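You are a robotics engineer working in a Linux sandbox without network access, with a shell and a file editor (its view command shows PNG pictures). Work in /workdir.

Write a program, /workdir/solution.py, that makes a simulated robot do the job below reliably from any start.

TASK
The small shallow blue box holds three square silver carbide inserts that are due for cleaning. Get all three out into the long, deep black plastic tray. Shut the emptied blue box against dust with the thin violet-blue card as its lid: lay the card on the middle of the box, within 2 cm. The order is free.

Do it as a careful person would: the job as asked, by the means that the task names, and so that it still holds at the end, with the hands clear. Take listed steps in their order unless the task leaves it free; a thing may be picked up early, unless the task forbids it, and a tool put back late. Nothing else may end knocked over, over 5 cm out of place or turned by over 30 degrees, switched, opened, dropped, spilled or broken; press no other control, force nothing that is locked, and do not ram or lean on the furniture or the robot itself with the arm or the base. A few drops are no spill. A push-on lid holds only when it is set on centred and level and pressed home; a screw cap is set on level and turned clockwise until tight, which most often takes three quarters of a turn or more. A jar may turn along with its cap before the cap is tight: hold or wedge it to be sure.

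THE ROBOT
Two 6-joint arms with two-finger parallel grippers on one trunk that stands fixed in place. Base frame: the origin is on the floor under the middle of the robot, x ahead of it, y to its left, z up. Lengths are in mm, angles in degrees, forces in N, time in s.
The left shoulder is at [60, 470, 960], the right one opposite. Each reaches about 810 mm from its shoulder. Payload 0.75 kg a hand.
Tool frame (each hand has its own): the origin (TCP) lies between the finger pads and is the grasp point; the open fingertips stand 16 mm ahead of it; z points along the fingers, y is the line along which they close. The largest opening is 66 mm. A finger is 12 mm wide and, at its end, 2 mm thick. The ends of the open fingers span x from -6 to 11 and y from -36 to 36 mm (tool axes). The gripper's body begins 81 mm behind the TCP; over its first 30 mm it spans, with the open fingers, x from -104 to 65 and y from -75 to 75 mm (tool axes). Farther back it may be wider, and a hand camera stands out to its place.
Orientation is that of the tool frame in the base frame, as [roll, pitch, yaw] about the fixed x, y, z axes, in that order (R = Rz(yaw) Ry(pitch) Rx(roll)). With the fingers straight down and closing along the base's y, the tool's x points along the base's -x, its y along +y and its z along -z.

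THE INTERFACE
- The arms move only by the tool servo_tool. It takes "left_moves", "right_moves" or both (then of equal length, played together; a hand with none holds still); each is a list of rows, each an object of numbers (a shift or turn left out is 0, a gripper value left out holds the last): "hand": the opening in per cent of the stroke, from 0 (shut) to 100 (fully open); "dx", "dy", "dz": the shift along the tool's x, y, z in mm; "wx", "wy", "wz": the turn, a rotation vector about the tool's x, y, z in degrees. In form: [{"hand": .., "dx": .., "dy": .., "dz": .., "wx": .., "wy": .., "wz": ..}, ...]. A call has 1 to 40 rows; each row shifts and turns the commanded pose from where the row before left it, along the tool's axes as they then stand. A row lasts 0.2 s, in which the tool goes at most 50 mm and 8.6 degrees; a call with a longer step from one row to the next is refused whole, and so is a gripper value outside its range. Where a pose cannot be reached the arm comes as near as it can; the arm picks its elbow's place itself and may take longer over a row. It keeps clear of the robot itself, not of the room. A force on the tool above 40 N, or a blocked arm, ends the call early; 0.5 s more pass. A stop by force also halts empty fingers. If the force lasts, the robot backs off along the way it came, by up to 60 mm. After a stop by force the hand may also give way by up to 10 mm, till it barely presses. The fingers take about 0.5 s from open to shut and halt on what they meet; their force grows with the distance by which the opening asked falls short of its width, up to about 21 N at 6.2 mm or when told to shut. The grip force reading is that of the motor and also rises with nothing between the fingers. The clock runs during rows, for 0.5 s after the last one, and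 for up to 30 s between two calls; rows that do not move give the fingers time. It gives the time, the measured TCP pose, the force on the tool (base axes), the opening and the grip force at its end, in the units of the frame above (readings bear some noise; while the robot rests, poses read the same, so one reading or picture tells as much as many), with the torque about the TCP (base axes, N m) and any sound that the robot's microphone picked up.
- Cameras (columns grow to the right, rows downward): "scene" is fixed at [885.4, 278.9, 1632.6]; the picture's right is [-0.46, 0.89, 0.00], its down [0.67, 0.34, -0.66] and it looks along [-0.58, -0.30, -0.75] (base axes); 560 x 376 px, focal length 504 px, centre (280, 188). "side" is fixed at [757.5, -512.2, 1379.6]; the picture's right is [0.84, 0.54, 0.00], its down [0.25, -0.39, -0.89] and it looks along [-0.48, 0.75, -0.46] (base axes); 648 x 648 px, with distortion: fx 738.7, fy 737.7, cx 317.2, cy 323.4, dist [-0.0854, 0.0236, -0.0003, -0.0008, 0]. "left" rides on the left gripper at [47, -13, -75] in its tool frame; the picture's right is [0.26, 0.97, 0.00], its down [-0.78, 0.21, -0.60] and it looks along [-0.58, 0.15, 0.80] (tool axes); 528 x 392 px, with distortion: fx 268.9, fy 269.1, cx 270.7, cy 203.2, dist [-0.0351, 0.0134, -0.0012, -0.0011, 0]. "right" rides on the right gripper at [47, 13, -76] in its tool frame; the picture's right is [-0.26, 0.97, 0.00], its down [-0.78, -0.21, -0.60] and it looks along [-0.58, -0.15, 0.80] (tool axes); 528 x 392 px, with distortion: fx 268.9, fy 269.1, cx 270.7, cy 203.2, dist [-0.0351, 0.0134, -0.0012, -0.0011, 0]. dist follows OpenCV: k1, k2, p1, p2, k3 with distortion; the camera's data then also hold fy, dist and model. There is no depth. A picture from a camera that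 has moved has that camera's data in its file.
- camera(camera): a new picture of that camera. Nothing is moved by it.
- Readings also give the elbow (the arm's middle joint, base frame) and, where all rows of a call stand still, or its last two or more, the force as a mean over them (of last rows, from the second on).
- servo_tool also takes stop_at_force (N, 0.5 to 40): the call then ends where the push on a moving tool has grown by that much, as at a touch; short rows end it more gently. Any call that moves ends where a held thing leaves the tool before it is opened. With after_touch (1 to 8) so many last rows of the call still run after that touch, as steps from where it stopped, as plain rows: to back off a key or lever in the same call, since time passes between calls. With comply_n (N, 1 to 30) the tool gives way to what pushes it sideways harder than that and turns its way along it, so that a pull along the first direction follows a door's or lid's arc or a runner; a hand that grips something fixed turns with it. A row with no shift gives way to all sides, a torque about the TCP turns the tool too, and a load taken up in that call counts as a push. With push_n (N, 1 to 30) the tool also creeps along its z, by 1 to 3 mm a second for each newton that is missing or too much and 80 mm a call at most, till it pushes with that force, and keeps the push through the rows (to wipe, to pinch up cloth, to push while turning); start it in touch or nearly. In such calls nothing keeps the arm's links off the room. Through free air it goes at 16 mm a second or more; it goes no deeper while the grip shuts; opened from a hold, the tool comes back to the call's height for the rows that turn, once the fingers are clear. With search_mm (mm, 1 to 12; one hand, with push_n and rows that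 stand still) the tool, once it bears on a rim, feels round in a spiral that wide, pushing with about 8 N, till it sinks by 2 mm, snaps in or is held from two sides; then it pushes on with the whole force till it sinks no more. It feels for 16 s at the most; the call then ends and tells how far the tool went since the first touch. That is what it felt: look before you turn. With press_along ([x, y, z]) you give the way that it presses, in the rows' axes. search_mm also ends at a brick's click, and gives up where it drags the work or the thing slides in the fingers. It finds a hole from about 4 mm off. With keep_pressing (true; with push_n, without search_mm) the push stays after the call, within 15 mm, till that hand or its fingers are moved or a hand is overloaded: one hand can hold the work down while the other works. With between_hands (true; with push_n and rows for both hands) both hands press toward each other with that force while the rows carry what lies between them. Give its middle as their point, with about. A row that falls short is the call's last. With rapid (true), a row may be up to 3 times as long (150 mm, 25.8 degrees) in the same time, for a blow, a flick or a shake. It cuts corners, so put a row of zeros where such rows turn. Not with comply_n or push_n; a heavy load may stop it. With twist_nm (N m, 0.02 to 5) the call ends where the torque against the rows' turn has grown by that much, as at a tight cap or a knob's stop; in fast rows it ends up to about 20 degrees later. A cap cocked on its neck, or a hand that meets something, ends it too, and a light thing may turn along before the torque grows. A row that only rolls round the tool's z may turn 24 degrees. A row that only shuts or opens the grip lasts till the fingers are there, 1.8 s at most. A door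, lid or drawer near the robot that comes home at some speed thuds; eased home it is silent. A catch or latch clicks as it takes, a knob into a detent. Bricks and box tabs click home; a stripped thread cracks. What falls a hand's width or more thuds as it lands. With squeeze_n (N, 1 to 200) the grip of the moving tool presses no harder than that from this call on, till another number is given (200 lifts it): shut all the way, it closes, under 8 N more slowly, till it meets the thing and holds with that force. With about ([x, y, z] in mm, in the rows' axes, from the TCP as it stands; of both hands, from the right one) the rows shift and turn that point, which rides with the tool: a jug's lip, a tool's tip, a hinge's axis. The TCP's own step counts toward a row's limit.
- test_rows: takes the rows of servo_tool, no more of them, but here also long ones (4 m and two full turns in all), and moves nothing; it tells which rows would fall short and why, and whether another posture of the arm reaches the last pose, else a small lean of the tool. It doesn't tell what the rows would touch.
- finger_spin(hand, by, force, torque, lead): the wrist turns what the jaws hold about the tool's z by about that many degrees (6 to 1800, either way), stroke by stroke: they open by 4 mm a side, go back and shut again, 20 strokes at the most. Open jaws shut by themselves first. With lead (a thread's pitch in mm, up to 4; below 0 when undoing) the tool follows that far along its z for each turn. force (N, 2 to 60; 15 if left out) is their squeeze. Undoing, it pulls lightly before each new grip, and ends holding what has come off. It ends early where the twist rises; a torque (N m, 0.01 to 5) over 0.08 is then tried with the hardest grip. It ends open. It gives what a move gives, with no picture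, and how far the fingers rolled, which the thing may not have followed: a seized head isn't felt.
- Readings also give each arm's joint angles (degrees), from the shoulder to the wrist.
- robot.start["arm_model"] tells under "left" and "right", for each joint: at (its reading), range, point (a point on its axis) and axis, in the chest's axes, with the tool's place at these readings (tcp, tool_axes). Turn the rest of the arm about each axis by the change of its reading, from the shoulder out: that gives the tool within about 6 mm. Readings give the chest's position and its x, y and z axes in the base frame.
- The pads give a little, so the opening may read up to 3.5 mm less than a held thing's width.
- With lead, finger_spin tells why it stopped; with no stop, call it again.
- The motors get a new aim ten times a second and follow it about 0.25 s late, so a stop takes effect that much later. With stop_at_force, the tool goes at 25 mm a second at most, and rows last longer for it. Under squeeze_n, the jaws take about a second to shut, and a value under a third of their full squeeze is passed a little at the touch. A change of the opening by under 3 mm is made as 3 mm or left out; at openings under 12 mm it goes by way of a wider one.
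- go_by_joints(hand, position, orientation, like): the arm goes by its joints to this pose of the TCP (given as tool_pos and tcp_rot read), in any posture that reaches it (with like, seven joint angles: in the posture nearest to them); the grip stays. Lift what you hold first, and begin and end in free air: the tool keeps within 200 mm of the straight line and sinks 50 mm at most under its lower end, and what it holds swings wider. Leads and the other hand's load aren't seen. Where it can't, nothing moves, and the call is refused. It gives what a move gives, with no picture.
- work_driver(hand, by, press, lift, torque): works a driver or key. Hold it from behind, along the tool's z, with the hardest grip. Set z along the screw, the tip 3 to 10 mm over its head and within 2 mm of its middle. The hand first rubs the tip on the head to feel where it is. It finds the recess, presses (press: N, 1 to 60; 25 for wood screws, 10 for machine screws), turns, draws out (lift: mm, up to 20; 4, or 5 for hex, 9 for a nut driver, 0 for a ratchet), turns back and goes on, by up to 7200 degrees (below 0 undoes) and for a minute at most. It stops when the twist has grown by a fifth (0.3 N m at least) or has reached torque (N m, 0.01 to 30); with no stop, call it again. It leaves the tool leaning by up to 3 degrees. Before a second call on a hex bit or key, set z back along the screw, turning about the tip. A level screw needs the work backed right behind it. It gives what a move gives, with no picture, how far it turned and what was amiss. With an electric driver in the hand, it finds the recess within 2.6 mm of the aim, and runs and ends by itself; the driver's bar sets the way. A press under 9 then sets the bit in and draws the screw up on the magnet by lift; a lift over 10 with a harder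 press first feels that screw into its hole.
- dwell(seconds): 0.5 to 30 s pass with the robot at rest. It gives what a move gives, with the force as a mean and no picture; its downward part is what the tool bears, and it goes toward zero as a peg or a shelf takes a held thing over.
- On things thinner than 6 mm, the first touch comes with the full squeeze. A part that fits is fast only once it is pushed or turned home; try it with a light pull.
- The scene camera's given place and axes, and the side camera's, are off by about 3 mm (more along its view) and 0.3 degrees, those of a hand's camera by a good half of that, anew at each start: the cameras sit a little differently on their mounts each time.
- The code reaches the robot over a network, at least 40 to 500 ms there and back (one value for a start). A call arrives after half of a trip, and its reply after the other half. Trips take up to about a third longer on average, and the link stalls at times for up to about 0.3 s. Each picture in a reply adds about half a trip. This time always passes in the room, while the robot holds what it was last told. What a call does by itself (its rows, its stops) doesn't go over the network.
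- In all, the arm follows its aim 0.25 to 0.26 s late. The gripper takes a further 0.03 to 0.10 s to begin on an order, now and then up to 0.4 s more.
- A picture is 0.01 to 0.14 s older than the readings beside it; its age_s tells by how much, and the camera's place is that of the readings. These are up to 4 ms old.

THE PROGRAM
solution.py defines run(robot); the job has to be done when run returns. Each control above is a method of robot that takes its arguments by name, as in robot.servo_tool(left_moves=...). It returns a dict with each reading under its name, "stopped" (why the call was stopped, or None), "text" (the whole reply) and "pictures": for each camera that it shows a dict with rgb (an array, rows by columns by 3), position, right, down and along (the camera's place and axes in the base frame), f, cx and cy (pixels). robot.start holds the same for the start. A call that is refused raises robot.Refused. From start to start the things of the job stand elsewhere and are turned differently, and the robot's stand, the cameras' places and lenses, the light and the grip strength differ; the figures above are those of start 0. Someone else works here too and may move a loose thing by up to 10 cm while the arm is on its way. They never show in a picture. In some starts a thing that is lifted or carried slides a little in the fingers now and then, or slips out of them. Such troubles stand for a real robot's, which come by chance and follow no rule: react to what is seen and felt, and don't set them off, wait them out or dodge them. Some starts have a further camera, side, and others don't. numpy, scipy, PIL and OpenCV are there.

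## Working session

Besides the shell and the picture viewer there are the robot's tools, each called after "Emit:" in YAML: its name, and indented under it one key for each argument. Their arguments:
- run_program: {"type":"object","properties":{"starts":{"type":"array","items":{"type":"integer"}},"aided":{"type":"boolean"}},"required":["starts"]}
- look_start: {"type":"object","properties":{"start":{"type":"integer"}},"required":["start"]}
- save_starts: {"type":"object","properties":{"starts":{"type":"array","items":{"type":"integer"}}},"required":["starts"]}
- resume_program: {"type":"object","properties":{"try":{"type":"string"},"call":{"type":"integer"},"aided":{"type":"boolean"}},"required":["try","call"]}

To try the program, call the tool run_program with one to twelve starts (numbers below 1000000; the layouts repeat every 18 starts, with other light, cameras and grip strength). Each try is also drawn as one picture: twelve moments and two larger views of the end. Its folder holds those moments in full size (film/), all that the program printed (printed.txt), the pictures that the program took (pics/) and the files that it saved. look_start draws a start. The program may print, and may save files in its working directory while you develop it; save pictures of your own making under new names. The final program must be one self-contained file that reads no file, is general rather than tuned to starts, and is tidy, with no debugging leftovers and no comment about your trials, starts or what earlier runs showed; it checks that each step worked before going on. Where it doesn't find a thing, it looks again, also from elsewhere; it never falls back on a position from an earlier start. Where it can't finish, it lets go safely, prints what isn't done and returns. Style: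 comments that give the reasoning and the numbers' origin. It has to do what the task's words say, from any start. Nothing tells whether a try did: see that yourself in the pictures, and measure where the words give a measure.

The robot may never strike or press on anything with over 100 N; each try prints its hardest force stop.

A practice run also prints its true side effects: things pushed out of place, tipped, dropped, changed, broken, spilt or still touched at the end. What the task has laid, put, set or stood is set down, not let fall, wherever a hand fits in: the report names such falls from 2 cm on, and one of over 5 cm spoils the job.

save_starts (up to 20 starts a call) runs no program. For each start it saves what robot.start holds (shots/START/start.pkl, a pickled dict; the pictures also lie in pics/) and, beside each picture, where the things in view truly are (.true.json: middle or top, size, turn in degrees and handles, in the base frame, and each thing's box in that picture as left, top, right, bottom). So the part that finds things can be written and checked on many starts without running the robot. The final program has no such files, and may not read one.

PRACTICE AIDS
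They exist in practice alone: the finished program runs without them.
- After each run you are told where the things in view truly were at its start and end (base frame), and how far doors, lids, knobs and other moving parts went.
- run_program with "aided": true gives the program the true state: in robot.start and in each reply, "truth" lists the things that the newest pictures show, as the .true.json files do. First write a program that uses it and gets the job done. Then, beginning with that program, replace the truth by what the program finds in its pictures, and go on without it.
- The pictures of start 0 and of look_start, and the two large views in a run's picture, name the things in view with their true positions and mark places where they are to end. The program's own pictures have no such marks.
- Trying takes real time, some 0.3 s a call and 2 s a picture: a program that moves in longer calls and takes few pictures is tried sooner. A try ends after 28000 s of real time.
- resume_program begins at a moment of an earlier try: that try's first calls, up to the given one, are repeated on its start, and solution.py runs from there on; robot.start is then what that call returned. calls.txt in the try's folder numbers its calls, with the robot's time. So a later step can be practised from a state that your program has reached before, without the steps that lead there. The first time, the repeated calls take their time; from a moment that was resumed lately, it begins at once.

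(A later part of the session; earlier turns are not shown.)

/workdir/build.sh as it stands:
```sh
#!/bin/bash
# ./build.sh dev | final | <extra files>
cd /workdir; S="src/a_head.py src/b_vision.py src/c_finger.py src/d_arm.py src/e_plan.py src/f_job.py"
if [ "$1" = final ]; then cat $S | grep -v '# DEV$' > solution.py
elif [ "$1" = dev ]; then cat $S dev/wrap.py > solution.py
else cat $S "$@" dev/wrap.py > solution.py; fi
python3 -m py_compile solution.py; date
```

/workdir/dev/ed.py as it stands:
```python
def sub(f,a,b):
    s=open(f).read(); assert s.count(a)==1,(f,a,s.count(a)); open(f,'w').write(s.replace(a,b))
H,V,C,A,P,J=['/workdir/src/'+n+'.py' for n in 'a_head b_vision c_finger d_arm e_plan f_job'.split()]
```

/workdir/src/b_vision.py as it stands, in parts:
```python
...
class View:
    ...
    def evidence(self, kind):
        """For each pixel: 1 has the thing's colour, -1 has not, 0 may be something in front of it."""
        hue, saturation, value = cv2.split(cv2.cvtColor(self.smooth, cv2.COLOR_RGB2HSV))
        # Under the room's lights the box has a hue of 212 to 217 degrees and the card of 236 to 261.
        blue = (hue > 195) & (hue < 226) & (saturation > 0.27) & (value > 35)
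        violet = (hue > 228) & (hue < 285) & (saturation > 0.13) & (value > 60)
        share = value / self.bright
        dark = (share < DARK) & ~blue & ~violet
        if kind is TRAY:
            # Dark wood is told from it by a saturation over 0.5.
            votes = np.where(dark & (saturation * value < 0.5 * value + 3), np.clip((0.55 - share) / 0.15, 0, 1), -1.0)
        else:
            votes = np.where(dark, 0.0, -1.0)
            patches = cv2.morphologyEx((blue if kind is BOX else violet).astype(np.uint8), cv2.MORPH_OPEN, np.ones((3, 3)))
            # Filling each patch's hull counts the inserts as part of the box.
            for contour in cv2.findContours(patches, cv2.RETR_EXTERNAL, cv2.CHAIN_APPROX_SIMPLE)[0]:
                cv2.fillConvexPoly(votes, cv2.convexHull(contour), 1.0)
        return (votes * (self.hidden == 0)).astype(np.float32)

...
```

```bash
cd /workdir; sed -n 361,720p src/f_job.py
```

```text
            for insert in sure(self.inserts_on(self.look_from(point, 120), None, point, 90)):
                # The room round it is judged best from one and the same picture.
                view = self.look_from(insert.foot)
                self.measure_tray(view)
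                self.measure(view, BOX)
                found = self.inserts_on(view, None, insert.foot, 30)
                found = sure(found) or [other for other in found if other.distance(insert) < 10][:1]
                if found:
                    return found
        return []

    def see_in_box(self, insert):
        """An insert measured anew from close by. A turn of the wrist can shift all by 10 mm: the box tells how."""
        view, place = self.arm.look(), self.box.to_own(insert.foot)
        if not self.measure(view, BOX):
            raise Trouble("the box is no longer under the hand")
        expected = replace(insert, foot=self.box.to_base(place))
        # Where a finger or a wall hides it, the pinch will tell if it is there.
        return same_insert(self.inserts_on(view, BOX, expected.foot, 30), expected, 8) or expected

    def see_on_bench(self, insert):
        """The same on the bench."""
        return same_insert(self.inserts_on(self.arm.look(), None, insert.foot, 30), insert, 14) or insert

    def plan_insert(self, inserts, kinds=(BOX, TRAY, CARD)):
        """Of these inserts the one with the most room round it: its hold, itself and what may be in the way."""
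        plans = []
        for insert in inserts:
            obstacles = [other for other in inserts if other is not insert] + [self.things[kind] for kind in kinds]
            hold = best_hold(self.arm, insert, insert_holds(self.misses_at(insert)), obstacles)
            if hold:
                plans.append((hold, insert, obstacles))
        if not plans:
            raise Trouble("no insert is within reach")
        return min(plans, key=lambda plan: plan[0].cost)

    def draw(self, insert, obstacles):
        """Draw an insert that is hemmed in toward the middle of the box."""
        like_box = lambda thing: Thing(INSERT, thing.foot, self.box.yaw)
        hold = best_hold(self.arm, like_box(insert), drawing_holds(insert, self.box, obstacles), [self.tray, self.card])
        dbg('draw', insert, self.box.to_own(insert.foot), hold, hold and hold.stroke)  # DEV
        if hold is None:
            raise Trouble("no room for the fingers at the insert")
        if hold.shortfall > 3:
            return self.make_room(self.box, hold.blocker, hold.shortfall + 5, obstacles + [insert])
        self.rest_on(like_box(insert), hold, lambda thing: like_box(self.see_in_box(thing)))
        self.arm.grip(hold.opening - hold.stroke, squeeze_n=200)
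        self.arm.grip(self.arm.opening + 4)
        self.arm.go(self.arm.pose().approach(25), 5, 40)

    def take_from_box(self, inserts):
        hold, insert, obstacles = self.plan_insert(inserts)
        if hold.shortfall <= 3:
            self.take(insert, hold, self.see_in_box)
        elif self.box_play(self.tray) and self.plan_insert(inserts, [BOX])[0].shortfall <= 3:
            # Only the tray is in the way.
            self.make_room(self.box, self.tray, hold.shortfall + 8, obstacles + [insert])
        else:
            self.draw(insert, obstacles)

    def take_from_bench(self, inserts):
        hold, insert, obstacles = self.plan_insert(inserts)
        fits = hold.shortfall <= 1.5
        # Where a cramped pinch has missed twice, the next one is to be made in the open.
        if not fits or (hold.cost > 2 and len(self.misses_at(insert)) % 3 == 2):
            # The bench's front edge isn't known, but it is nearer than the box's middle.
            shift = way_out(self.arm, insert, obstacles, self.box.foot[0])
            passing = [other.shifted(-share * shift) for other in obstacles for share in np.linspace(0, 1, 5)]
            self.misses.append(hold.pose(insert))
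            if self.slide(insert, shift, self.see_on_bench, passing):
                return
        if fits:
            self.take(insert, hold, self.see_on_bench)
        else:
            self.make_room(self.box, insert, 15, obstacles + [insert])

    def cross_to_tray(self, goal):
        """Take the shortest way till 30 mm within the tray's rim, before the wrist turns: there a slip does no harm."""
        pose = self.arm.pose()
        if self.tray.outside(pose.tip) > 0:
            limit = np.array([TRAY.length / 2 - 30, TRAY.width / 2 - 30, 0])
            tip = self.tray.to_base(np.clip(self.tray.to_own(pose.tip), -limit, limit))
            self.arm.drive(self.arm.leaned(Pose(tip, pose.yaw, pose.tilt).at_height(goal.tip[2]), Arm.EASY), 100)

    def over_free_spot(self):
        """Carry the held insert over a spot of the tray's floor that is seen to be free; returns the hold for it."""
        self.rise()
        for _ in range(4):
            taken = self.spots + [place[0] for place in self.in_tray]
            holds = drop_holds(taken, self.tray.to_own(self.arm.pose().tip)[0], self.hold.lean)
            hold = best_hold(self.arm, self.tray.shifted(WALL * UP), holds, [self.tray])
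            dbg('drop', hold, hold and hold.pose(self.tray).tip)  # DEV
            if hold is None or hold.shortfall > MARGIN[TRAY]:
                self.outreached = self.arm
                raise Trouble("no free spot in the tray is within reach")
            above = hold.pose(self.tray).approach(TRAVEL - hold.raised)
            self.cross_to_tray(above)
            self.arm.go(above, 4, 100)
            self.check_hold()
            view = self.arm.look(empty=False)
            view.hide(Thing(INSERT, self.arm.pose().tip, self.arm.pose().yaw).corners(), 12)
            # Where too little of the rim shows to measure it, it will do that all cameras see the tray in its place.
            if not self.measure_tray(view):
                seen = locate([view] + self.fixed_views(), self.tray, 140).turned_like(self.tray)
                dbg('    relocated', seen, round(seen.score, 2))  # DEV
                if seen.distance(self.tray) > ROUGH / 2 or not seen.agrees_with(self.tray):
                    self.things[TRAY], self.tray_seen_by = seen, None
                    continue
            spot = hold.pose(self.tray.shifted(WALL * UP))
            if all(np.linalg.norm((insert.foot - spot.tip)[:2]) > APART - 1 for insert in self.inserts_in_tray(view)):
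                if self.arm.pose().distance(spot.approach(TRAVEL - hold.raised)) < 15:
                    return hold
        raise Trouble("the tray isn't under the hand")

    def put_in_tray(self):
        """Set the held insert down on the tray's floor."""
        hold = self.over_free_spot()
        spot = hold.pose(self.tray.shifted(WALL * UP))
        self.spots.append(self.tray.to_own(spot.tip)[0])
        # Centre the hand while it is still above the rim, and again halfway down.
        for height in (TRAVEL - 10 - hold.raised, 40, 10):
            if height < 50 or self.arm.pose().distance(spot.approach(height)) > 3:
                self.arm.go(spot.approach(height), 3, 70)
        self.check_hold()
        if hold.raised:
            self.arm.lower(spot.tip[2], 0)
            self.let_go()
        else:
            self.set_down(spot.tip[2])
        if not any(np.linalg.norm((insert.foot - spot.tip)[:2]) < 16 for insert in self.visit_tray(self.spots[-1])):
            raise Trouble("the insert doesn't show where it was set down")

    def move_an_insert(self):
        """Bring one more insert into the tray. True when there is none left to bring."""
        arm = self.arm_for(self.box, self.tray)
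        if self.holding() and arm is not self.arm:
            self.put_back()
        if not self.holding():
            self.use(arm)
            inserts = self.inserts_in_box()
            # One that has slipped may lie in the tray, where the next mustn't be set on it, or on the bench.
            if self.missing() or not inserts:
                self.count_in_tray()
            if inserts:
                self.take_from_box(inserts)
            elif self.missing() and (strays := self.strays()):
                self.take_from_bench(strays)
            else:
                return True
        if self.holding():
            self.put_in_tray()
        return False

    # -- the card

    def lid(self):
        """The card as it is to lie."""
        return Thing(CARD, self.box.foot + BOX.height * UP, self.box.yaw)

    def handover(self):
        """A place 15 mm off the box's end, where one arm can leave the card for the other."""
        side = np.sign(self.box.to_own(self.card_home.foot)[0])
        return Thing(CARD, self.box.to_base([side * ((BOX.length + CARD.length) / 2 + 15), 0, 0]), self.box.yaw)

    def laying_hold(self, goal, taking):
        """The hold for laying the card on a goal; it keeps the lean, so that the card arrives level."""
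        holds = [Hold(CARD.width + 7, turned, taking.lean, shift=taking.shift) for turned in (0, 180)]
        return best_hold(self.arm, goal, holds, [self.tray])

    def plan_card(self, goal):
        """Holds for taking the card and for laying it on a goal; None if the arm doesn't reach both."""
        # On the box, the fingers can reach below the rim at an end of the card that stands out over it.
        alongs = range(-40, 41, 10) if self.over_box(self.card) else (0,)
        box = self.box.at_height(self.card.foot[2] - (BOX.height / 2 if self.over_box(self.card) else 0))
        takings = (best_hold(self.arm, self.card, card_holds(lean, along), [self.tray, box])
                   for lean, along in product(LEANS, alongs))
        plans = [(taking, self.laying_hold(goal, taking)) for taking in takings if taking]
        return min(filter(all, plans), key=lambda plan: plan[0].cost + plan[1].cost, default=None)

    def card_pose(self, view, goal):
        """The hand's pose that puts the held card on a goal, by where the card now sits in the fingers."""
        now = self.arm.pose()
        level = turn(self.hold.lean * heading(now.yaw - 90) - now.tilt)
        view.position, view.axes = now.tip + level @ (view.position - now.tip), level @ view.axes
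        guess = Thing(CARD, np.zeros(3), now.yaw)
        guess = guess.shifted(now.tip - Hold(0, 0, self.hold.lean, shift=self.hold.shift).pose(guess).tip)
        card, correction = refine(view, locate([view], guess, 20, 6), now.tip, height=3.0, tilt=6.0, reaches=(24, 12, 6, 3))
        dbg('    in hand', card, round(card.score, 2), 'vs', guess, turn_of(correction))  # DEV
        if card.score < 0.5:
            card, correction = guess, np.eye(3)
        swing = turn(UP * wrap(goal.yaw - card.yaw, CARD.period))
        return Pose.of(goal.foot + swing @ (now.tip - card.foot), swing @ correction @ level @ now.axes)

    def carry_card(self, goal, hold):
        """Carry the held card over a goal, low and round the tray so that a slip does no harm."""
        start, end = self.arm.pose(), hold.pose(goal)
        card = (self.held.corners() - self.hold.pose(self.held).tip) @ self.hold.pose(self.held).axes
        points = np.vstack([finger_points(self.arm.opening), BODY, card])
        low, high = self.bench + LIFT, self.bench + TRAVEL
        route = low_route(self.arm, start.at_height(low), end.at_height(low), points, self.tray)
        dbg('route', route and [pose.tip for pose in route], hold)  # DEV
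        for pose in route or [start.at_height(high), end.at_height(high), end.at_height(low)]:
            self.arm.go(pose, 6, 80)
            self.things[CARD] = Thing(CARD, np.r_[pose.tip[:2], self.bench], pose.yaw)
            self.check_hold()

    def check_box_below(self):
        """The held card hides a box that is right below it, so blue in any camera's view tells of a move."""
        views = [self.arm.look(empty=False)] + self.fixed_views()
        for view in views:
            view.hide(self.card.at_height(self.arm.pose().tip[2]).corners(), 2)
        box = locate(views, self.box, 130)
        dbg('    box below', box, round(box.score, 2))  # DEV
        if box.score > 0.12 and box.distance(self.box) > ROUGH:
            self.things[BOX] = box
            raise Trouble("the box has been moved")

    def lay_card(self, goal):
        """Lay the held card down on a goal that it is right above."""
        for gap in (14, 7):
            pose = self.card_pose(self.arm.look(empty=False), goal)
            self.arm.go(pose.shifted(gap * UP), 1.5, 50)
            dbg('  lid err', self.arm.pose().tip - pose.tip, pose.tilt)  # DEV
            self.check_hold()
        self.set_down(pose.tip[2])
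        self.things[CARD] = goal

    def lid_sits(self, view):
        """Whether the card lies on the middle of the box: it is at the rim's height, and no blue shows far from it."""
        view.hide(self.card.corners(), 1)
        # The card hides the box's foot, so only the rim's level counts.
        self.things[BOX] = locate([view], self.box, 40, 6, levels=(1,))
        dbg('lid', self.card, self.box, round(self.box.score, 2))  # DEV
        return (self.card.distance(self.box) < LID_WITHIN and abs(wrap(self.card.yaw - self.box.yaw, 180)) < 10
                and self.card.foot[2] > self.bench + BOX.height / 2)

    def move_card(self, goal):
        """Bring the card to a goal or, where the gripper has no room for that, first make room."""
        plan = self.plan_card(goal)
        if plan is None:
            goal = self.handover()
            plan = self.plan_card(goal)
        dbg('card plan', plan)  # DEV
        if plan is None:
            raise Trouble("the arm doesn't reach both the card and its place")
        taking, laying = plan
        shutting, obstacles = self.over_box(goal), [self.tray, self.box]
        # Where the box may go no farther, the finger may brush the tray: that shifts it by millimetres only.
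        if shutting and laying.shortfall > 2 and self.box_play(self.tray):
            return self.make_room(self.box, self.tray, laying.shortfall + 5, obstacles)
        if self.over_box(self.card):
            self.card_home = goal
            # The box is wider than the card, so fingertips that come down at its walls must stop above the rim.
            self.take(self.card, taking, self.see_flat, depth=-3.5 if taking.shortfall > 1 else 2.0)
        elif taking.shortfall > 2:
            return self.make_room(self.card, taking.blocker, taking.shortfall + 6, obstacles)
        else:
            self.take(self.card, taking, self.see_flat)
        self.carry_card(goal, laying)
        if shutting:
            self.check_box_below()
        self.lay_card(goal)

    def shut_box(self):
        """One more step toward the card's lying on the box. True when it is seen to lie there."""
        self.free_hand()
        self.use(self.arm_for(self.box, self.card))
        if not self.plan_card(self.lid()):
            self.use(self.arm_for(self.card))
        view = self.visit(CARD)
        if not self.over_box(self.card):
            if self.gap_to_box(self.card) > 10:
                self.card_home = self.card
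            if self.inserts_in_box():
                raise Trouble("the box isn't empty")
            self.move_card(self.lid())
        elif self.lid_sits(view):
            return True
        elif self.box.outside(self.card.foot) > 0:
            # With its middle beyond the walls it leans on the box, and aslant it is safer slid off than lifted.
            self.make_room(self.card, self.box, 12 - self.gap_to_box(self.card), [self.tray])
        else:
            # The box can be measured only with the card off it again.
            self.move_card(self.card_home)
        return False

    # -- the whole

    def put_back(self):
        """Set the held thing down where it came from."""
        if self.held.kind is CARD:
            self.carry_card(self.card_home, self.laying_hold(self.card_home, self.hold) or self.hold)
            return self.lay_card(self.card_home)
        pose = self.hold.pose(self.held)
        self.rise()
        for height in (TRAVEL, 30, 8):
            self.arm.go(pose.approach(height), 3, 70)
        self.set_down(pose.tip[2])

    def repeat(self, step, most):
        """Run a step till it says that all is done. Each run looks afresh, so a trouble only costs a turn."""
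        for _ in range(most):
            try:
                if self.held and not self.holding():
                    self.let_go()
                if step():
                    return True
            except Trouble as trouble:
                print("Trying again:", trouble)
                self.tray_seen_by = None
        return False

    def find_all(self):
        self.survey(TRAY, BOX, CARD)
        self.box_home, self.card_home = self.box, self.card
        return True

    def free_hand(self):
        if self.holding():
            self.put_back()
        return True

    def withdraw(self):
        self.park()
        return True

    def do(self):
        """Returns what isn't done."""
        if not self.repeat(self.find_all, 2):
            return ["nothing is done: the box, the tray and the card weren't all found"]
        undone = []
        self.repeat(self.move_an_insert, 30)
        self.repeat(self.free_hand, 2)
        if self.in_box or len(self.in_tray) < INSERTS:
            undone.append("only %d of the %d inserts were seen in the tray" % (len(self.in_tray), INSERTS))
        if self.in_box or not self.repeat(self.shut_box, 20):
            undone.append("the box isn't seen to be shut with the card")
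        self.repeat(self.free_hand, 2)
        if not self.repeat(self.withdraw, 3):
            undone.append("the hands aren't clear of the work")
        return undone


def run(robot):
    undone = Job(robot).do()
    for item in undone:
        print("Not done:", item)
    if not undone:
        print("The inserts lie in the tray and the card lies on the box.")
```

```bash
cd /workdir; python3 - <<'E'
import sys; sys.path.insert(0,'dev')
from ed import *
sub(V,"            # Dark wood is told from it by a saturation over 0.5.\n","            # Dark wood has a saturation over 0.5, and the tray has less.\n")
E
./build.sh dev; cat dev/show.sh; cat dev/wrap.py; ls runs | tail -20
```

```text
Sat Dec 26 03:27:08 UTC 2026
#!/bin/bash
# brief view of a run's print-out
for d in "$@"; do echo "=== $d"; f=$d/dbg.txt; [ -f $f ] || f=$d/printed.txt; grep -v -E 'cand |lower z|  fit |hover|scale|lid err|in hand' $f | cut -c1-170; done


# ---- development wrapper
import pickle, traceback
np.set_printoptions(suppress=True, linewidth=200, precision=1)
LOG = []
class Spy:
    def __init__(self, robot):
        self._r = robot; self.start = robot.start; self.Refused = robot.Refused; LOG.append(('start', None, robot.start))
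    def __getattr__(self, name):
        f = getattr(self._r, name)
        def call(**k):
            r = f(**k)
            LOG.append(('servo', (k.get('left_moves') or k.get('right_moves'), k), r) if name == 'servo_tool' else (name, k.get('camera'), r))
            if r.get('stopped'): dbg('   STOPPED', len(LOG) - 1, r['stopped'])
            snd = [l for l in r['text'].split('\n') if 'sound' in l or 'heard' in l]
            if snd: print('   SOUND', len(LOG) - 1, snd)
            return r
        return call
import builtins
DBG = []
def dbg(*a): DBG.append('[%d] ' % (len(LOG) - 1) + ' '.join(map(str, a)))
def print(*a):
    dbg(*a); builtins.print('[%d]' % (len(LOG) - 1), ' '.join(map(str, a))[:110])
_run = run
def run(robot):
    try:
        _run(Spy(robot))
    finally:
        open('dbg.txt', 'w').write('\n'.join(DBG) + '\n')
        pickle.dump(LOG, open('log.pkl', 'wb'))
032_start36
032_start37
032_start40
032_start41
032_start44
032_start53
033_start53
033_start71
034_start38
034_start39
034_start42
034_start43
034_start45
034_start46
034_start47
034_start48
034_start49
034_start52
034_start58
034_start62
```

Emit:
run_program:
  starts: [62,294]

```text
start 62: the program ran to its end; ended at 281 s after 178 calls; force stops 0; side effects: none; picture: runs/040_start62/film.png
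truly, at the start (base frame, mm): carbide insert middle [340.0, -44.0, 885.0], turned -90.0 degrees; green wet grinder trough middle [448.0, -39.0, 914.0], turned -177.0 degrees; carbide insert middle [345.0, -5.0, 885.0], turned -90.0 degrees; carbide insert middle [340.0, -20.0, 885.0], turned -90.0 degrees; diamond hone card middle [328.0, 175.0, 882.0], turned -90.0 degrees; insert tray middle [340.0, -20.0, 888.0], turned -90.0 degrees; beech blank middle [374.0, -280.0, 900.0], turned -85.0 degrees; wax tin lid middle [504.0, -300.0, 916.0], turned -90.0 degrees; wax tin middle [504.0, -300.0, 899.0], turned -90.0 degrees; sanding block middle [584.0, -200.0, 895.0], turned -5.0 degrees; polishing block middle [584.0, 90.0, 896.0], turned -5.0 degrees; walnut panel middle [609.0, -40.0, 889.0], turned -90.0 degrees
truly, at the end (base frame, mm): green wet grinder trough middle [437.0, 21.0, 914.0], turned -178.0 degrees; carbide insert middle [443.0, 10.0, 885.0], turned 179.0 degrees; diamond hone card middle [330.0, -28.0, 898.0], turned -89.0 degrees; insert tray middle [330.0, -28.0, 888.0], turned -89.0 degrees; beech blank middle [374.0, -280.0, 900.0], turned -85.0 degrees; wax tin lid middle [504.0, -300.0, 916.0], turned -90.0 degrees; wax tin middle [504.0, -300.0, 899.0], turned -90.0 degrees; wooden mallet middle [494.0, -460.0, 910.0], turned 2.0 degrees; helical cutterhead middle [579.0, 430.0, 923.0], turned -90.0 degrees; cutterhead cradle middle [579.0, 420.0, 903.0], turned -90.0 degrees; beeswax puck middle [614.0, -320.0, 891.0], turned -90.0 degrees; sanding block middle [584.0, -200.0, 895.0], turned -5.0 degrees
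[178] The inserts lie in the tray and the card lies on the box.

start 294: the program ran to its end; ended at 300 s after 178 calls; force stops 0; side effects: none; picture: runs/040_start294/film.png
truly, at the start (base frame, mm): carbide insert middle [390.0, -44.0, 885.0], turned -90.0 degrees; green wet grinder trough middle [510.0, -20.0, 914.0], turned 0.0 degrees; carbide insert middle [395.0, -5.0, 885.0], turned -90.0 degrees; carbide insert middle [390.0, -20.0, 885.0], turned -90.0 degrees; diamond hone card middle [515.0, 173.0, 882.0], turned -90.0 degrees; insert tray middle [390.0, -20.0, 888.0], turned -90.0 degrees; beech blank middle [424.0, -280.0, 900.0], turned -85.0 degrees; wax tin lid middle [554.0, -300.0, 916.0], turned -90.0 degrees; wax tin middle [554.0, -300.0, 899.0], turned -90.0 degrees; sanding block middle [634.0, -200.0, 895.0], turned -5.0 degrees; polishing block middle [634.0, 90.0, 896.0], turned -5.0 degrees
truly, at the end (base frame, mm): green wet grinder trough middle [504.0, -18.0, 914.0], turned 0.0 degrees; carbide insert middle [510.0, -2.0, 885.0], turned -2.0 degrees; carbide insert middle [513.0, -38.0, 885.0], turned -91.0 degrees; diamond hone card middle [389.0, -25.0, 898.0], turned -90.0 degrees; insert tray middle [389.0, -25.0, 888.0], turned -90.0 degrees; beech blank middle [424.0, -280.0, 900.0], turned -85.0 degrees; wax tin lid middle [554.0, -300.0, 916.0], turned -90.0 degrees; wax tin middle [554.0, -300.0, 899.0], turned -90.0 degrees; helical cutterhead middle [629.0, 430.0, 923.0], turned -90.0 degrees; wooden mallet middle [544.0, -460.0, 910.0], turned 2.0 degrees; cutterhead cradle middle [629.0, 420.0, 903.0], turned -90.0 degrees
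[132] Trying again: the card is no longer under the hand
[178] The inserts lie in the tray and the card lies on the box.
```

```bash
cd /workdir; dev/show.sh runs/040_start62 runs/040_start294
```

```text
=== runs/040_start62
[4] survey tray at (450.0, -39.6, 880.0), turned -88.5 0.7
[4] survey box at (356.0, -12.0, 880.0), turned -88.5 0.52
[4] survey card at (340.2, 185.4, 880.0), turned -90.0 0.7
[8]     tray tray at (450.4, -39.9, 880.2), turned -88.0 0.63 wrong 0.32
[11] survey tray at (450.0, 21.6, 880.0), turned -87.0 0.79
[13]     tray tray at (448.7, 17.7, 880.2), turned -87.9 0.99 wrong 0.00
[13]     in tray [] 0
[15] take insert at (334.1, -49.4, 879.5), turned -1.1 hold(op 23 turn 270 lean 0 roll 0 shift [0. 0.] up 0 cost 1.8 short 0.0 None)
[28]   down: off [ 0.   0.3 -0.6] tilt [-1.1  0.2  0. ]
[29]   grip 14.1 [335.9 -44.2 885.7]
[31] drop hold(op 22 turn 180 lean 5 roll -7 shift [-75.   8.] up 0 cost 2.8 short 0.0 None) [459.5 -56.9 882. ]
[34]     tray tray at (445.7, 21.2, 881.0), turned -88.4 0.79 wrong 0.00
[34]     in tray [] 0
[47]     tray tray at (444.9, 19.6, 881.0), turned -88.1 0.93 wrong 0.04
[47]     in tray [insert at (452.6, -52.1, 885.0), turned 1.5] 1
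[49] take insert at (337.7, -22.8, 885.4), turned -1.1 hold(op 23 turn 270 lean 0 roll 0 shift [2. 0.] up 0 cost 2.3 short 0.0 None)
[62]   down: off [-1.3  0.5 -0.7] tilt [-0.9 -0.3  0. ]
[63]   grip 14.1 [336.6 -21.1 885.8]
[65] drop hold(op 22 turn 180 lean 15 roll -7 shift [-35.   8.] up 0 cost 3.3 short 0.0 None) [454.  -15.2 883.7]
[68]     tray tray at (445.3, 18.5, 881.1), turned -88.3 0.96 wrong 0.00
[68]     in tray [] 1
[79]     tray tray at (442.9, 16.6, 881.1), turned -88.5 0.97 wrong 0.07
[79]     in tray [insert at (450.8, -16.9, 885.1), turned 0.1, insert at (449.8, -55.2, 885.1), turned 1.0] 2
[81] take insert at (346.7, -7.0, 884.5), turned -0.9 hold(op 23 turn 180 lean -5 roll 0 shift [-0.7  0. ] up 0 cost 1.2 short 0.0 None)
[92]   down: off [ 0.9 -0.  -0.4] tilt [-0.8  0.7  0. ]
[93]   grip 14.1 [347.4  -6.5 885.5]
[95] drop hold(op 22 turn 180 lean 15 roll -7 shift [-10.   3.] up 0 cost 5.2 short 0.0 None) [446.1   6.7 883.8]
[98]     tray tray at (442.2, 19.1, 880.6), turned -88.4 1.00 wrong 0.02
[98]     in tray [] 2
[116]     tray tray at (440.5, 16.2, 880.6), turned -88.8 0.98 wrong 0.08
[116]     in tray [insert at (444.2, 10.0, 884.6), turned -1.7, insert at (450.6, -15.7, 884.6), turned -0.3, insert at (448.1, -54.2, 884.6), turned 0.8] 3
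[120]     tray tray at (439.3, 17.6, 881.7), turned -88.5 0.99 wrong 0.10
[120]     in tray [insert at (443.5, 11.5, 885.7), turned -1.5, insert at (450.0, -14.0, 885.7), turned 0.1, insert at (447.9, -52.5, 885.7), turned 1.0] 3
[128]     tray tray at (442.3, 24.0, 875.6), turned -85.7 1.00 wrong 0.05
[128]     in tray [insert at (444.6, 10.4, 879.6), turned 1.1, insert at (452.4, -14.5, 879.6), turned 3.0, insert at (452.4, -52.8, 879.6), turned 4.2] 3
[130] card plan (hold(op 64 turn 0 lean 10 roll 0 shift [1. 0.] up 0 cost 0.4 short 0.0 None), hold(op 61 turn 0 lean 10 roll 0 shift [1. 0.] up 0 cost 110.4 short 15.3 t
[130] slide box at (348.6, -24.2, 875.7), turned -87.7 [-20.3  -1.5   0. ] hold(op 0 turn 0 lean 10 roll 0 shift [1.4 0. ] up 4 cost 0.6 short 0.0 None)
[143] card plan (hold(op 64 turn 0 lean 10 roll 0 shift [1. 0.] up 0 cost 0.4 short 0.0 None), hold(op 61 turn 0 lean 10 roll 0 shift [1. 0.] up 0 cost 1.5 short 0.8 tray
[143] take card at (332.6, 179.2, 877.0), turned -88.4 hold(op 64 turn 0 lean 10 roll 0 shift [1. 0.] up 0 cost 0.4 short 0.0 None)
[154]   down: off [-0.7  2.2 -1. ] tilt [0.2 0.5 0. ]
[155]   grip 53.7 [327.7 178.  878.1]
[156] route [array([314.1,  91.9, 906.8]), array([331.2, -28.1, 906.8])] hold(op 61 turn 0 lean 10 roll 0 shift [1. 0.] up 0 cost 1.5 short 0.8 tray)
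[161]     box below box at (353.1, -17.1, 875.8), turned -174.4 -0.0
[177]     at box card at (327.5, -27.1, 900.4), turned -90.4 0.87/0.97 [-2.5 -0.3  0. ]
[177] lid card at (327.5, -27.1, 900.4), turned -90.4 box at (331.1, -27.1, 875.8), turned -93.4 0.02
[178] The inserts lie in the tray and the card lies on the box.
=== runs/040_start294
[4] survey tray at (522.0, -10.8, 880.0), turned -91.5 0.82
[4] survey box at (398.0, -10.0, 880.0), turned -91.5 0.86
[4] survey card at (516.6, 185.4, 880.0), turned 73.0 0.24
[9]     tray tray at (514.2, -24.9, 878.5), turned -94.0 0.94 wrong 0.00
[9]     in tray [] 0
[11] take insert at (386.5, -43.7, 882.1), turned 85.7 hold(op 23 turn 180 lean -5 roll 0 shift [-0.7  0. ] up 0 cost 1.9 short 0.0 None)
[23]   down: off [ 1.1  0.9 -0.7] tilt [-0.9  0.3  0. ]
[24]   grip 14.1 [389.3 -40.3 883.2]
[26] drop hold(op 22 turn 0 lean -10 roll 7 shift [75. -8.] up 0 cost 1.6 short 0.0 None) [ 516.9 -100.3  880.7]
[29]     tray tray at (518.8, -18.9, 878.1), turned -94.2 0.74 wrong 0.00
[29]     in tray [] 0
[43]     tray tray at (515.3, -17.0, 878.1), turned -94.7 0.85 wrong 0.05
[43]     in tray [insert at (517.1, -92.8, 882.1), turned 83.1] 1
[45] take insert at (385.9, -16.6, 882.0), turned 85.1 hold(op 23 turn 180 lean -10 roll 0 shift [0.6 0. ] up 0 cost 2.5 short 0.0 None)
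[57]   down: off [ 1.7  1.8 -0.2] tilt [-1.3  0.2  0. ]
[58]   grip 14.3 [385.3 -17.8 883.7]
[60] drop hold(op 22 turn 0 lean -20 roll 7 shift [25. -3.] up 0 cost 2.8 short 0.0 None) [516.2 -42.1 881.1]
[63]     tray tray at (511.7, -14.5, 878.6), turned -94.5 0.99 wrong 0.03
[63]     in tray [insert at (514.6, -92.3, 882.6), turned -6.6] 1
[77]     tray tray at (510.5, -17.9, 878.6), turned -94.2 0.92 wrong 0.06
[77]     in tray [insert at (513.4, -35.2, 882.6), turned 84.6, insert at (512.5, -91.4, 882.6), turned 83.1] 2
[79] take insert at (393.2, -2.4, 882.8), turned 85.5 hold(op 23 turn 90 lean -20 roll 0 shift [-2.9  0. ] up 0 cost 2.1 short 0.0 None)
[90]   down: off [-0.9 -0.3 -0.5] tilt [-0.9  0.2  0. ]
[91]   grip 14.0 [397.1  -3.  885.4]
[93] drop hold(op 22 turn 0 lean -25 roll 7 shift [-15.  -3.] up 0 cost 4.9 short 0.0 tray) [514.6  -3.2 882. ]
[96]     tray tray at (506.7, -12.6, 879.2), turned -94.4 0.98 wrong 0.12
[96]     in tray [insert at (510.6, -38.9, 883.2), turned 84.8] 2
[114]     tray tray at (502.7, -18.9, 879.2), turned -94.2 0.96 wrong 0.08
[114]     in tray [insert at (508.2, -2.0, 883.2), turned 83.4, insert at (507.9, -38.6, 883.2), turned 85.2, insert at (507.4, -94.9, 883.2), turned 85.0] 3
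[118]     tray tray at (508.6, -19.5, 879.5), turned -94.2 0.99 wrong 0.10
[118]     in tray [insert at (512.3, -2.3, 883.5), turned 83.1, insert at (511.8, -39.0, 883.5), turned 84.7, insert at (511.2, -95.3, 883.5), turned 83.8] 3
[125]     tray tray at (502.8, -22.9, 879.6), turned -88.7 0.98 wrong 0.06
[125]     in tray [insert at (509.2, -4.5, 883.6), turned -1.0, insert at (517.8, -97.4, 883.6), turned -0.0, insert at (512.6, -41.1, 883.6), turned 1.0] 3
[127] card plan (hold(op 64 turn 180 lean 15 roll 0 shift [1.5 0. ] up 0 cost 0.9 short 0.0 None), hold(op 61 turn 0 lean 15 roll 0 shift [1.5 0. ] up 0 cost 3.5 short 1.
[127] take card at (516.0, 172.5, 878.5), turned 91.7 hold(op 64 turn 180 lean 15 roll 0 shift [1.5 0. ] up 0 cost 0.9 short 0.0 None)
[132] Trying again: the card is no longer under the hand
[141]     tray tray at (505.5, -22.5, 880.0), turned -88.8 0.95 wrong 0.06
[141]     in tray [insert at (510.7, -4.7, 884.0), turned -0.7, insert at (513.9, -41.3, 884.0), turned 1.0] 3
[143] card plan (hold(op 64 turn 180 lean 20 roll 0 shift [2. 0.] up 0 cost 3.4 short 0.0 None), hold(op 61 turn 0 lean 20 roll 0 shift [2. 0.] up 0 cost 1.2 short 0.0 tr
[143] take card at (586.2, 186.0, 878.8), turned 92.3 hold(op 64 turn 180 lean 20 roll 0 shift [2. 0.] up 0 cost 3.4 short 0.0 None)
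[153]   down: off [ 0.4 -0.1 -1.7] tilt [-0.5  0.2  0. ]
[154]   STALL 58.4 [585.7 183.7 879.4]
[155]   grip 53.3 [585.3 183.7 879.5]
[156] route [array([381.6, 156. , 910.7]), array([388.6, -30.3, 910.7])] hold(op 61 turn 0 lean 20 roll 0 shift [2. 0.] up 0 cost 1.2 short 0.0 tray)
[161]     box below box at (416.6, -20.3, 879.7), turned -25.8 0.02
[177]     at box card at (387.8, -24.3, 899.0), turned -94.6 0.90/0.79 [-5.8  1.8  0. ]
[177] lid card at (387.8, -24.3, 899.0), turned -94.6 box at (386.6, -26.3, 879.7), turned -94.8 0.0
[178] The inserts lie in the tray and the card lies on the box.
```

View /workdir/runs/040_start62/film.png

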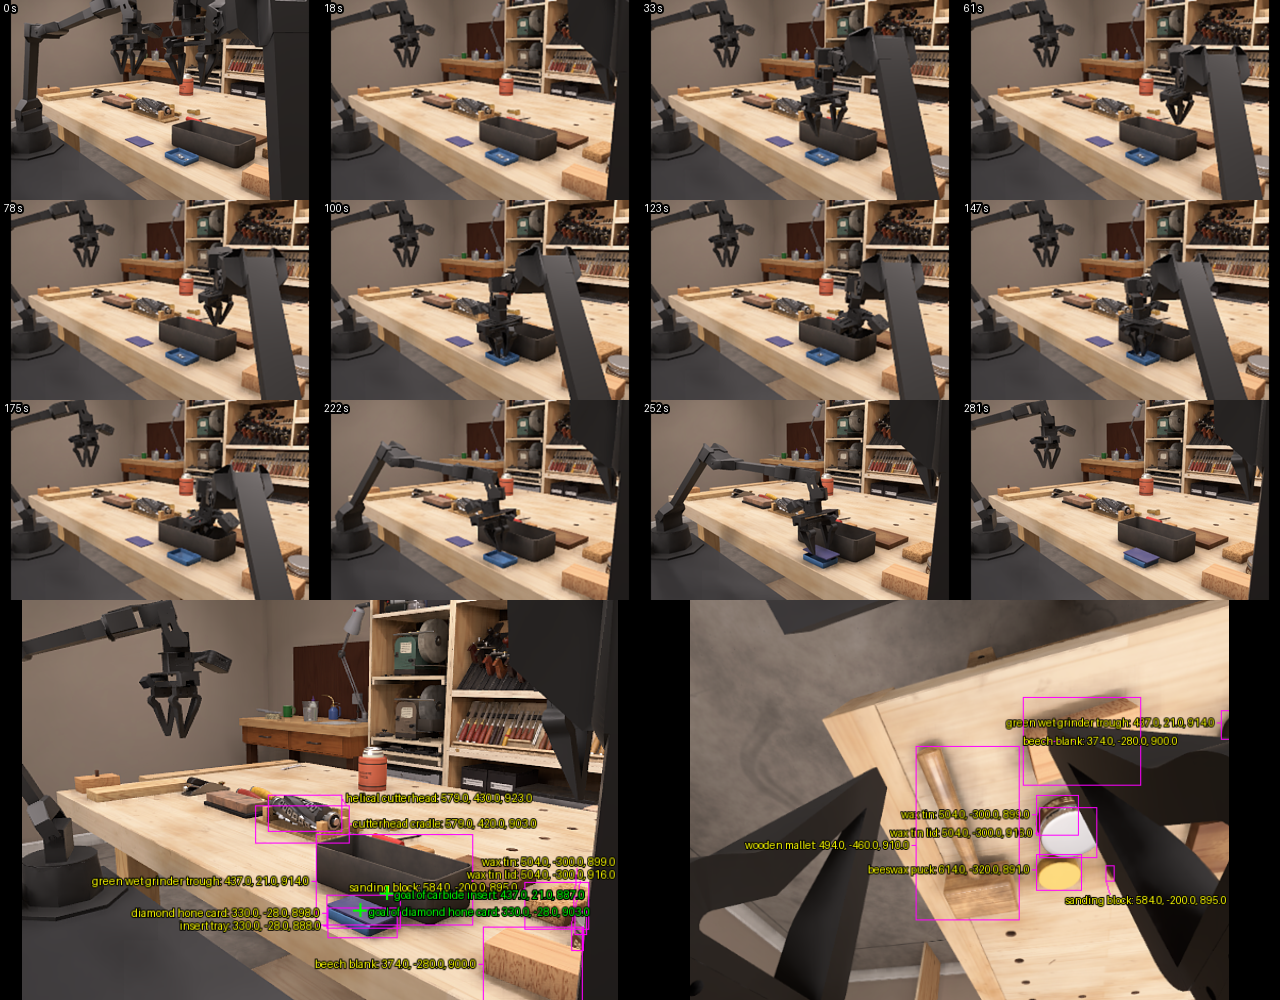

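```bash
cd /workdir; cat > dev/noside.py <<'E'


_plain = run
def run(robot):
    robot.start["pictures"].pop("side", None)
    _plain(robot)
E
./build.sh dev/noside.py; cat dev/survey.py; cat dev/load.py
```

```text
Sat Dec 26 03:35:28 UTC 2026
exec(open('/workdir/dev/load.py').read())
from multiprocessing import Pool
def one(n):
    cv2.setNumThreads(1)
    J=Job(Fake(n)); T=truth(n); views=J.fixed_views(); out=[]
    for name,vs in (('both',views),('scene',views[:1])):
        for k in (TRAY,BOX,CARD):
            th=SURVEY(vs,k)
            out.append((n,name,k.name,th.score,th.distance(T[k]),abs(wrap(th.yaw-T[k].yaw,180)),th.foot[:2]))
    return out
SURVEY=lambda vs,k: locate(vs,Thing(k,BENCH,0),BENCH_REACH)
if __name__=='__main__':
    R=sum(Pool(2).map(one,SHOTS),[]); pickle.dump(R,open('/tmp/survey.pkl','wb'))
    for name in ('both','scene'):
        for k in ('tray','box','card'):
            r=[x for x in R if x[1]==name and x[2]==k]
            print(name,k,'median err %.1f'%np.median([x[4] for x in r]),'p95 %.1f'%np.percentile([x[4] for x in r],95))
            print('   ',' | '.join('%d s%.2f d%.0f a%.0f'%(x[0],x[3],x[4],x[5]) for x in r if x[3]<(0.5 if k=='tray' else 0.25) or x[4]>20 or x[5]>9))
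import sys,glob,json,pickle,os,numpy as np,cv2
sys.path.insert(0,'/workdir/dev'); from mont import mont
def dbg(*a): pass
for n in 'a_head b_vision c_finger d_arm e_plan f_job'.split(): exec(compile(open('/workdir/src/%s.py'%n).read(),n,'exec'))
SHOTS=sorted(int(s) for s in os.listdir('/workdir/shots'))
class Fake:
    def __init__(s,n): s.start=pickle.load(open('/workdir/shots/%d/start.pkl'%n,'rb'))
    def camera(s,camera): return s.start
def truth(n):
    t={}
    for f in glob.glob('/workdir/shots/%d/pics/*.true.json'%n):
        for th in json.load(open(f))['things']:
            k={'insert tray':BOX,'green wet grinder trough':TRAY,'diamond hone card':CARD}.get(th['name'])
            if k: t[k]=Thing(k,np.r_[th['centre'][:2],880.],th['yaw']+90*(k is TRAY))
    return t
```

Emit:
run_program:
  starts: [216,220,224,233,241,250]

```text
start 216: the program ran to its end; ended at 276 s after 184 calls; force stops 0; side effects: none; picture: runs/041_start216/film.png
truly, at the start (base frame, mm): carbide insert middle [440.0, 6.0, 885.0], turned -90.0 degrees; green wet grinder trough middle [560.0, 30.0, 914.0], turned 0.0 degrees; carbide insert middle [445.0, 45.0, 885.0], turned -90.0 degrees; carbide insert middle [440.0, 30.0, 885.0], turned -90.0 degrees; diamond hone card middle [528.0, 228.0, 882.0], turned -90.0 degrees; insert tray middle [440.0, 30.0, 888.0], turned -90.0 degrees; beech blank middle [474.0, -230.0, 900.0], turned -85.0 degrees; wax tin lid middle [604.0, -250.0, 916.0], turned -90.0 degrees; wax tin middle [604.0, -250.0, 899.0], turned -90.0 degrees
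truly, at the end (base frame, mm): carbide insert middle [572.0, 86.0, 885.0], turned -87.0 degrees; green wet grinder trough middle [558.0, 29.0, 914.0], turned 0.0 degrees; carbide insert middle [537.0, 51.0, 885.0], turned -87.0 degrees; carbide insert middle [570.0, 127.0, 885.0], turned -142.0 degrees; diamond hone card middle [431.0, 28.0, 898.0], turned -90.0 degrees; insert tray middle [433.0, 26.0, 888.0], turned -90.0 degrees; beech blank middle [474.0, -230.0, 900.0], turned -85.0 degrees; wax tin lid middle [604.0, -250.0, 916.0], turned -90.0 degrees; wax tin middle [604.0, -250.0, 899.0], turned -90.0 degrees
[27]    SOUND 27 ['heard: thud']
[28] Trying again: a move didn't finish: stopped in row 6 (left hand): the held thing left the tool; the commanded 
[52] Trying again: a move didn't finish: stopped in row 6 (left hand): the held thing left the tool; the commanded 
[77] Trying again: a move didn't finish: stopped in row 7 (left hand): the held thing left the tool; the commanded 
[100] Trying again: a move didn't finish: stopped in row 5 (left hand): the held thing left the tool; the commanded 
[184] The inserts lie in the tray and the card lies on the box.

start 220: the program ran to its end; ended at 315 s after 188 calls; force stops 0; side effects: none; picture: runs/041_start220/film.png
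truly, at the start (base frame, mm): carbide insert middle [340.0, 6.0, 885.0], turned -90.0 degrees; green wet grinder trough middle [451.0, 133.0, 914.0], turned 177.0 degrees; carbide insert middle [345.0, 45.0, 885.0], turned -90.0 degrees; carbide insert middle [340.0, 30.0, 885.0], turned -90.0 degrees; diamond hone card middle [316.0, 207.0, 882.0], turned -90.0 degrees; insert tray middle [340.0, 30.0, 888.0], turned -90.0 degrees; beech blank middle [374.0, -230.0, 900.0], turned -85.0 degrees; wax tin lid middle [504.0, -250.0, 916.0], turned -90.0 degrees; wax tin middle [504.0, -250.0, 899.0], turned -90.0 degrees; sanding block middle [584.0, -150.0, 895.0], turned -5.0 degrees; walnut panel middle [609.0, 10.0, 889.0], turned -90.0 degrees; polishing block middle [584.0, 140.0, 896.0], turned -5.0 degrees
truly, at the end (base frame, mm): carbide insert middle [438.0, 84.0, 885.0], turned -92.0 degrees; green wet grinder trough middle [437.0, 79.0, 914.0], turned 177.0 degrees; carbide insert middle [438.0, 127.0, 885.0], turned -2.0 degrees; carbide insert middle [445.0, 38.0, 885.0], turned -92.0 degrees; diamond hone card middle [320.0, 32.0, 898.0], turned -89.0 degrees; insert tray middle [321.0, 32.0, 888.0], turned -89.0 degrees; beech blank middle [374.0, -230.0, 900.0], turned -85.0 degrees; wax tin lid middle [504.0, -250.0, 916.0], turned -90.0 degrees; wax tin middle [504.0, -250.0, 899.0], turned -90.0 degrees; wooden mallet middle [494.0, -410.0, 910.0], turned 2.0 degrees; helical cutterhead middle [579.0, 480.0, 923.0], turned -90.0 degrees; cutterhead cradle middle [579.0, 470.0, 903.0], turned -90.0 degrees
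[188] The inserts lie in the tray and the card lies on the box.

start 224: the program ran to its end; ended at 290 s after 177 calls; force stops 0; side effects: none; picture: runs/041_start224/film.png
truly, at the start (base frame, mm): carbide insert middle [340.0, -44.0, 885.0], turned -90.0 degrees; green wet grinder trough middle [448.0, -39.0, 914.0], turned -177.0 degrees; carbide insert middle [345.0, -5.0, 885.0], turned -90.0 degrees; carbide insert middle [340.0, -20.0, 885.0], turned -90.0 degrees; diamond hone card middle [328.0, 175.0, 882.0], turned -90.0 degrees; insert tray middle [340.0, -20.0, 888.0], turned -90.0 degrees; beech blank middle [374.0, -280.0, 900.0], turned -85.0 degrees; wax tin lid middle [504.0, -300.0, 916.0], turned -90.0 degrees; wax tin middle [504.0, -300.0, 899.0], turned -90.0 degrees; sanding block middle [584.0, -200.0, 895.0], turned -5.0 degrees; polishing block middle [584.0, 90.0, 896.0], turned -5.0 degrees; walnut panel middle [609.0, -40.0, 889.0], turned -90.0 degrees
truly, at the end (base frame, mm): carbide insert middle [451.0, -124.0, 885.0], turned 95.0 degrees; green wet grinder trough middle [450.0, -39.0, 914.0], turned -177.0 degrees; carbide insert middle [462.0, -41.0, 885.0], turned -177.0 degrees; carbide insert middle [453.0, -91.0, 885.0], turned 94.0 degrees; diamond hone card middle [332.0, -28.0, 898.0], turned -90.0 degrees; insert tray middle [332.0, -26.0, 888.0], turned -90.0 degrees; beech blank middle [374.0, -280.0, 900.0], turned -85.0 degrees; wax tin lid middle [504.0, -300.0, 916.0], turned -90.0 degrees; wax tin middle [504.0, -300.0, 899.0], turned -90.0 degrees; wooden mallet middle [494.0, -460.0, 910.0], turned 2.0 degrees; helical cutterhead middle [579.0, 430.0, 923.0], turned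 -90.0 degrees; cutterhead cradle middle [579.0, 420.0, 903.0], turned -90.0 degrees; beeswax puck middle [614.0, -320.0, 891.0], turned -90.0 degrees; sanding block middle [584.0, -200.0, 895.0], turned -5.0 degrees
[177] The inserts lie in the tray and the card lies on the box.

start 233: the program ran to its end; ended at 326 s after 194 calls; force stops 0; side effects: none; picture: runs/041_start233/film.png
truly, at the start (base frame, mm): carbide insert middle [390.0, -44.0, 885.0], turned -90.0 degrees; green wet grinder trough middle [490.0, -13.0, 914.0], turned -178.0 degrees; carbide insert middle [395.0, -5.0, 885.0], turned -90.0 degrees; carbide insert middle [390.0, -20.0, 885.0], turned -90.0 degrees; diamond hone card middle [515.0, 198.0, 882.0], turned -90.0 degrees; insert tray middle [390.0, -20.0, 888.0], turned -90.0 degrees; beech blank middle [424.0, -280.0, 900.0], turned -85.0 degrees; wax tin lid middle [554.0, -300.0, 916.0], turned -90.0 degrees; wax tin middle [554.0, -300.0, 899.0], turned -90.0 degrees; polishing block middle [634.0, 90.0, 896.0], turned -5.0 degrees; sanding block middle [634.0, -200.0, 895.0], turned -5.0 degrees
truly, at the end (base frame, mm): carbide insert middle [544.0, -56.0, 885.0], turned -87.0 degrees; green wet grinder trough middle [521.0, 10.0, 914.0], turned -177.0 degrees; carbide insert middle [523.0, 45.0, 885.0], turned -87.0 degrees; carbide insert middle [526.0, 76.0, 885.0], turned -87.0 degrees; diamond hone card middle [393.0, -26.0, 898.0], turned -91.0 degrees; insert tray middle [392.0, -25.0, 888.0], turned -90.0 degrees; beech blank middle [424.0, -280.0, 900.0], turned -85.0 degrees; wax tin lid middle [554.0, -300.0, 916.0], turned -90.0 degrees; wax tin middle [554.0, -300.0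, 899.0], turned -90.0 degrees; worn carbide insert middle [629.0, 420.0, 954.0], turned -108.0 degrees; wooden mallet middle [544.0, -460.0, 910.0], turned 2.0 degrees; helical cutterhead middle [629.0, 430.0, 923.0], turned -90.0 degrees
[72] Trying again: a move didn't finish: stopped in row 5 (left hand): the held thing left the tool; the commanded 
[194] The inserts lie in the tray and the card lies on the box.

start 241: the program ran to its end; ended at 258 s after 163 calls; force stops 0; side effects: none; picture: runs/041_start241/film.png
truly, at the start (base frame, mm): carbide insert middle [340.0, -94.0, 885.0], turned -90.0 degrees; green wet grinder trough middle [460.0, -70.0, 914.0], turned 0.0 degrees; carbide insert middle [345.0, -55.0, 885.0], turned -90.0 degrees; carbide insert middle [340.0, -70.0, 885.0], turned -90.0 degrees; diamond hone card middle [369.0, 154.0, 882.0], turned -90.0 degrees; insert tray middle [340.0, -70.0, 888.0], turned -90.0 degrees; beech blank middle [374.0, -330.0, 900.0], turned -85.0 degrees; polishing block middle [584.0, 40.0, 896.0], turned -5.0 degrees; wax tin lid middle [504.0, -350.0, 916.0], turned -90.0 degrees; wax tin middle [504.0, -350.0, 899.0], turned -90.0 degrees; sanding block middle [584.0, -250.0, 895.0], turned -5.0 degrees; walnut panel middle [609.0, -90.0, 889.0], turned -90.0 degrees; star wrench middle [690.0, 160.0, 889.0], turned -90.0 degrees
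truly, at the end (base frame, mm): carbide insert middle [460.0, -123.0, 885.0], turned -90.0 degrees; green wet grinder trough middle [460.0, -70.0, 914.0], turned 0.0 degrees; carbide insert middle [472.0, -81.0, 885.0], turned -2.0 degrees; carbide insert middle [458.0, -156.0, 885.0], turned -90.0 degrees; diamond hone card middle [328.0, -73.0, 898.0], turned -91.0 degrees; insert tray middle [329.0, -75.0, 888.0], turned -90.0 degrees; beech blank middle [374.0, -330.0, 900.0], turned -85.0 degrees; wax tin lid middle [504.0, -350.0, 916.0], turned -90.0 degrees; wax tin middle [504.0, -350.0, 899.0], turned -90.0 degrees; helical cutterhead middle [579.0, 380.0, 923.0], turned -90.0 degrees; cutterhead cradle middle [579.0, 370.0, 903.0], turned -90.0 degrees; wooden mallet middle [494.0, -510.0, 910.0], turned 2.0 degrees; sanding block middle [584.0, -250.0, 895.0], turned -5.0 degrees; beeswax puck middle [614.0, -370.0, 891.0], turned -90.0 degrees
[163] The inserts lie in the tray and the card lies on the box.

start 250: the program ran to its end; ended at 377 s after 223 calls; force stops 0; side effects: none; picture: runs/041_start250/film.png
truly, at the start (base frame, mm): carbide insert middle [440.0, -44.0, 885.0], turned -90.0 degrees; green wet grinder trough middle [560.0, -20.0, 914.0], turned 0.0 degrees; carbide insert middle [445.0, -5.0, 885.0], turned -90.0 degrees; carbide insert middle [440.0, -20.0, 885.0], turned -90.0 degrees; diamond hone card middle [553.0, 179.0, 882.0], turned -90.0 degrees; insert tray middle [440.0, -20.0, 888.0], turned -90.0 degrees; beech blank middle [474.0, -280.0, 900.0], turned -85.0 degrees; wax tin lid middle [604.0, -300.0, 916.0], turned -90.0 degrees
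truly, at the end (base frame, mm): carbide insert middle [600.0, -48.0, 885.0], turned 30.0 degrees; green wet grinder trough middle [559.0, -20.0, 914.0], turned 0.0 degrees; carbide insert middle [564.0, -74.0, 885.0], turned -1.0 degrees; carbide insert middle [578.0, -91.0, 885.0], turned -91.0 degrees; diamond hone card middle [442.0, -23.0, 898.0], turned -89.0 degrees; insert tray middle [447.0, -20.0, 888.0], turned -89.0 degrees; beech blank middle [474.0, -280.0, 900.0], turned -85.0 degrees; wax tin lid middle [604.0, -300.0, 916.0], turned -90.0 degrees; wax tin middle [604.0, -300.0, 899.0], turned -90.0 degrees
[28] Trying again: a move didn't finish: stopped in row 6 (right hand): the held thing left the tool; the commanded
[160] Trying again: a move didn't finish: stopped in row 6 (left hand): the held thing left the tool; the commanded 
[223] The inserts lie in the tray and the card lies on the box.
```

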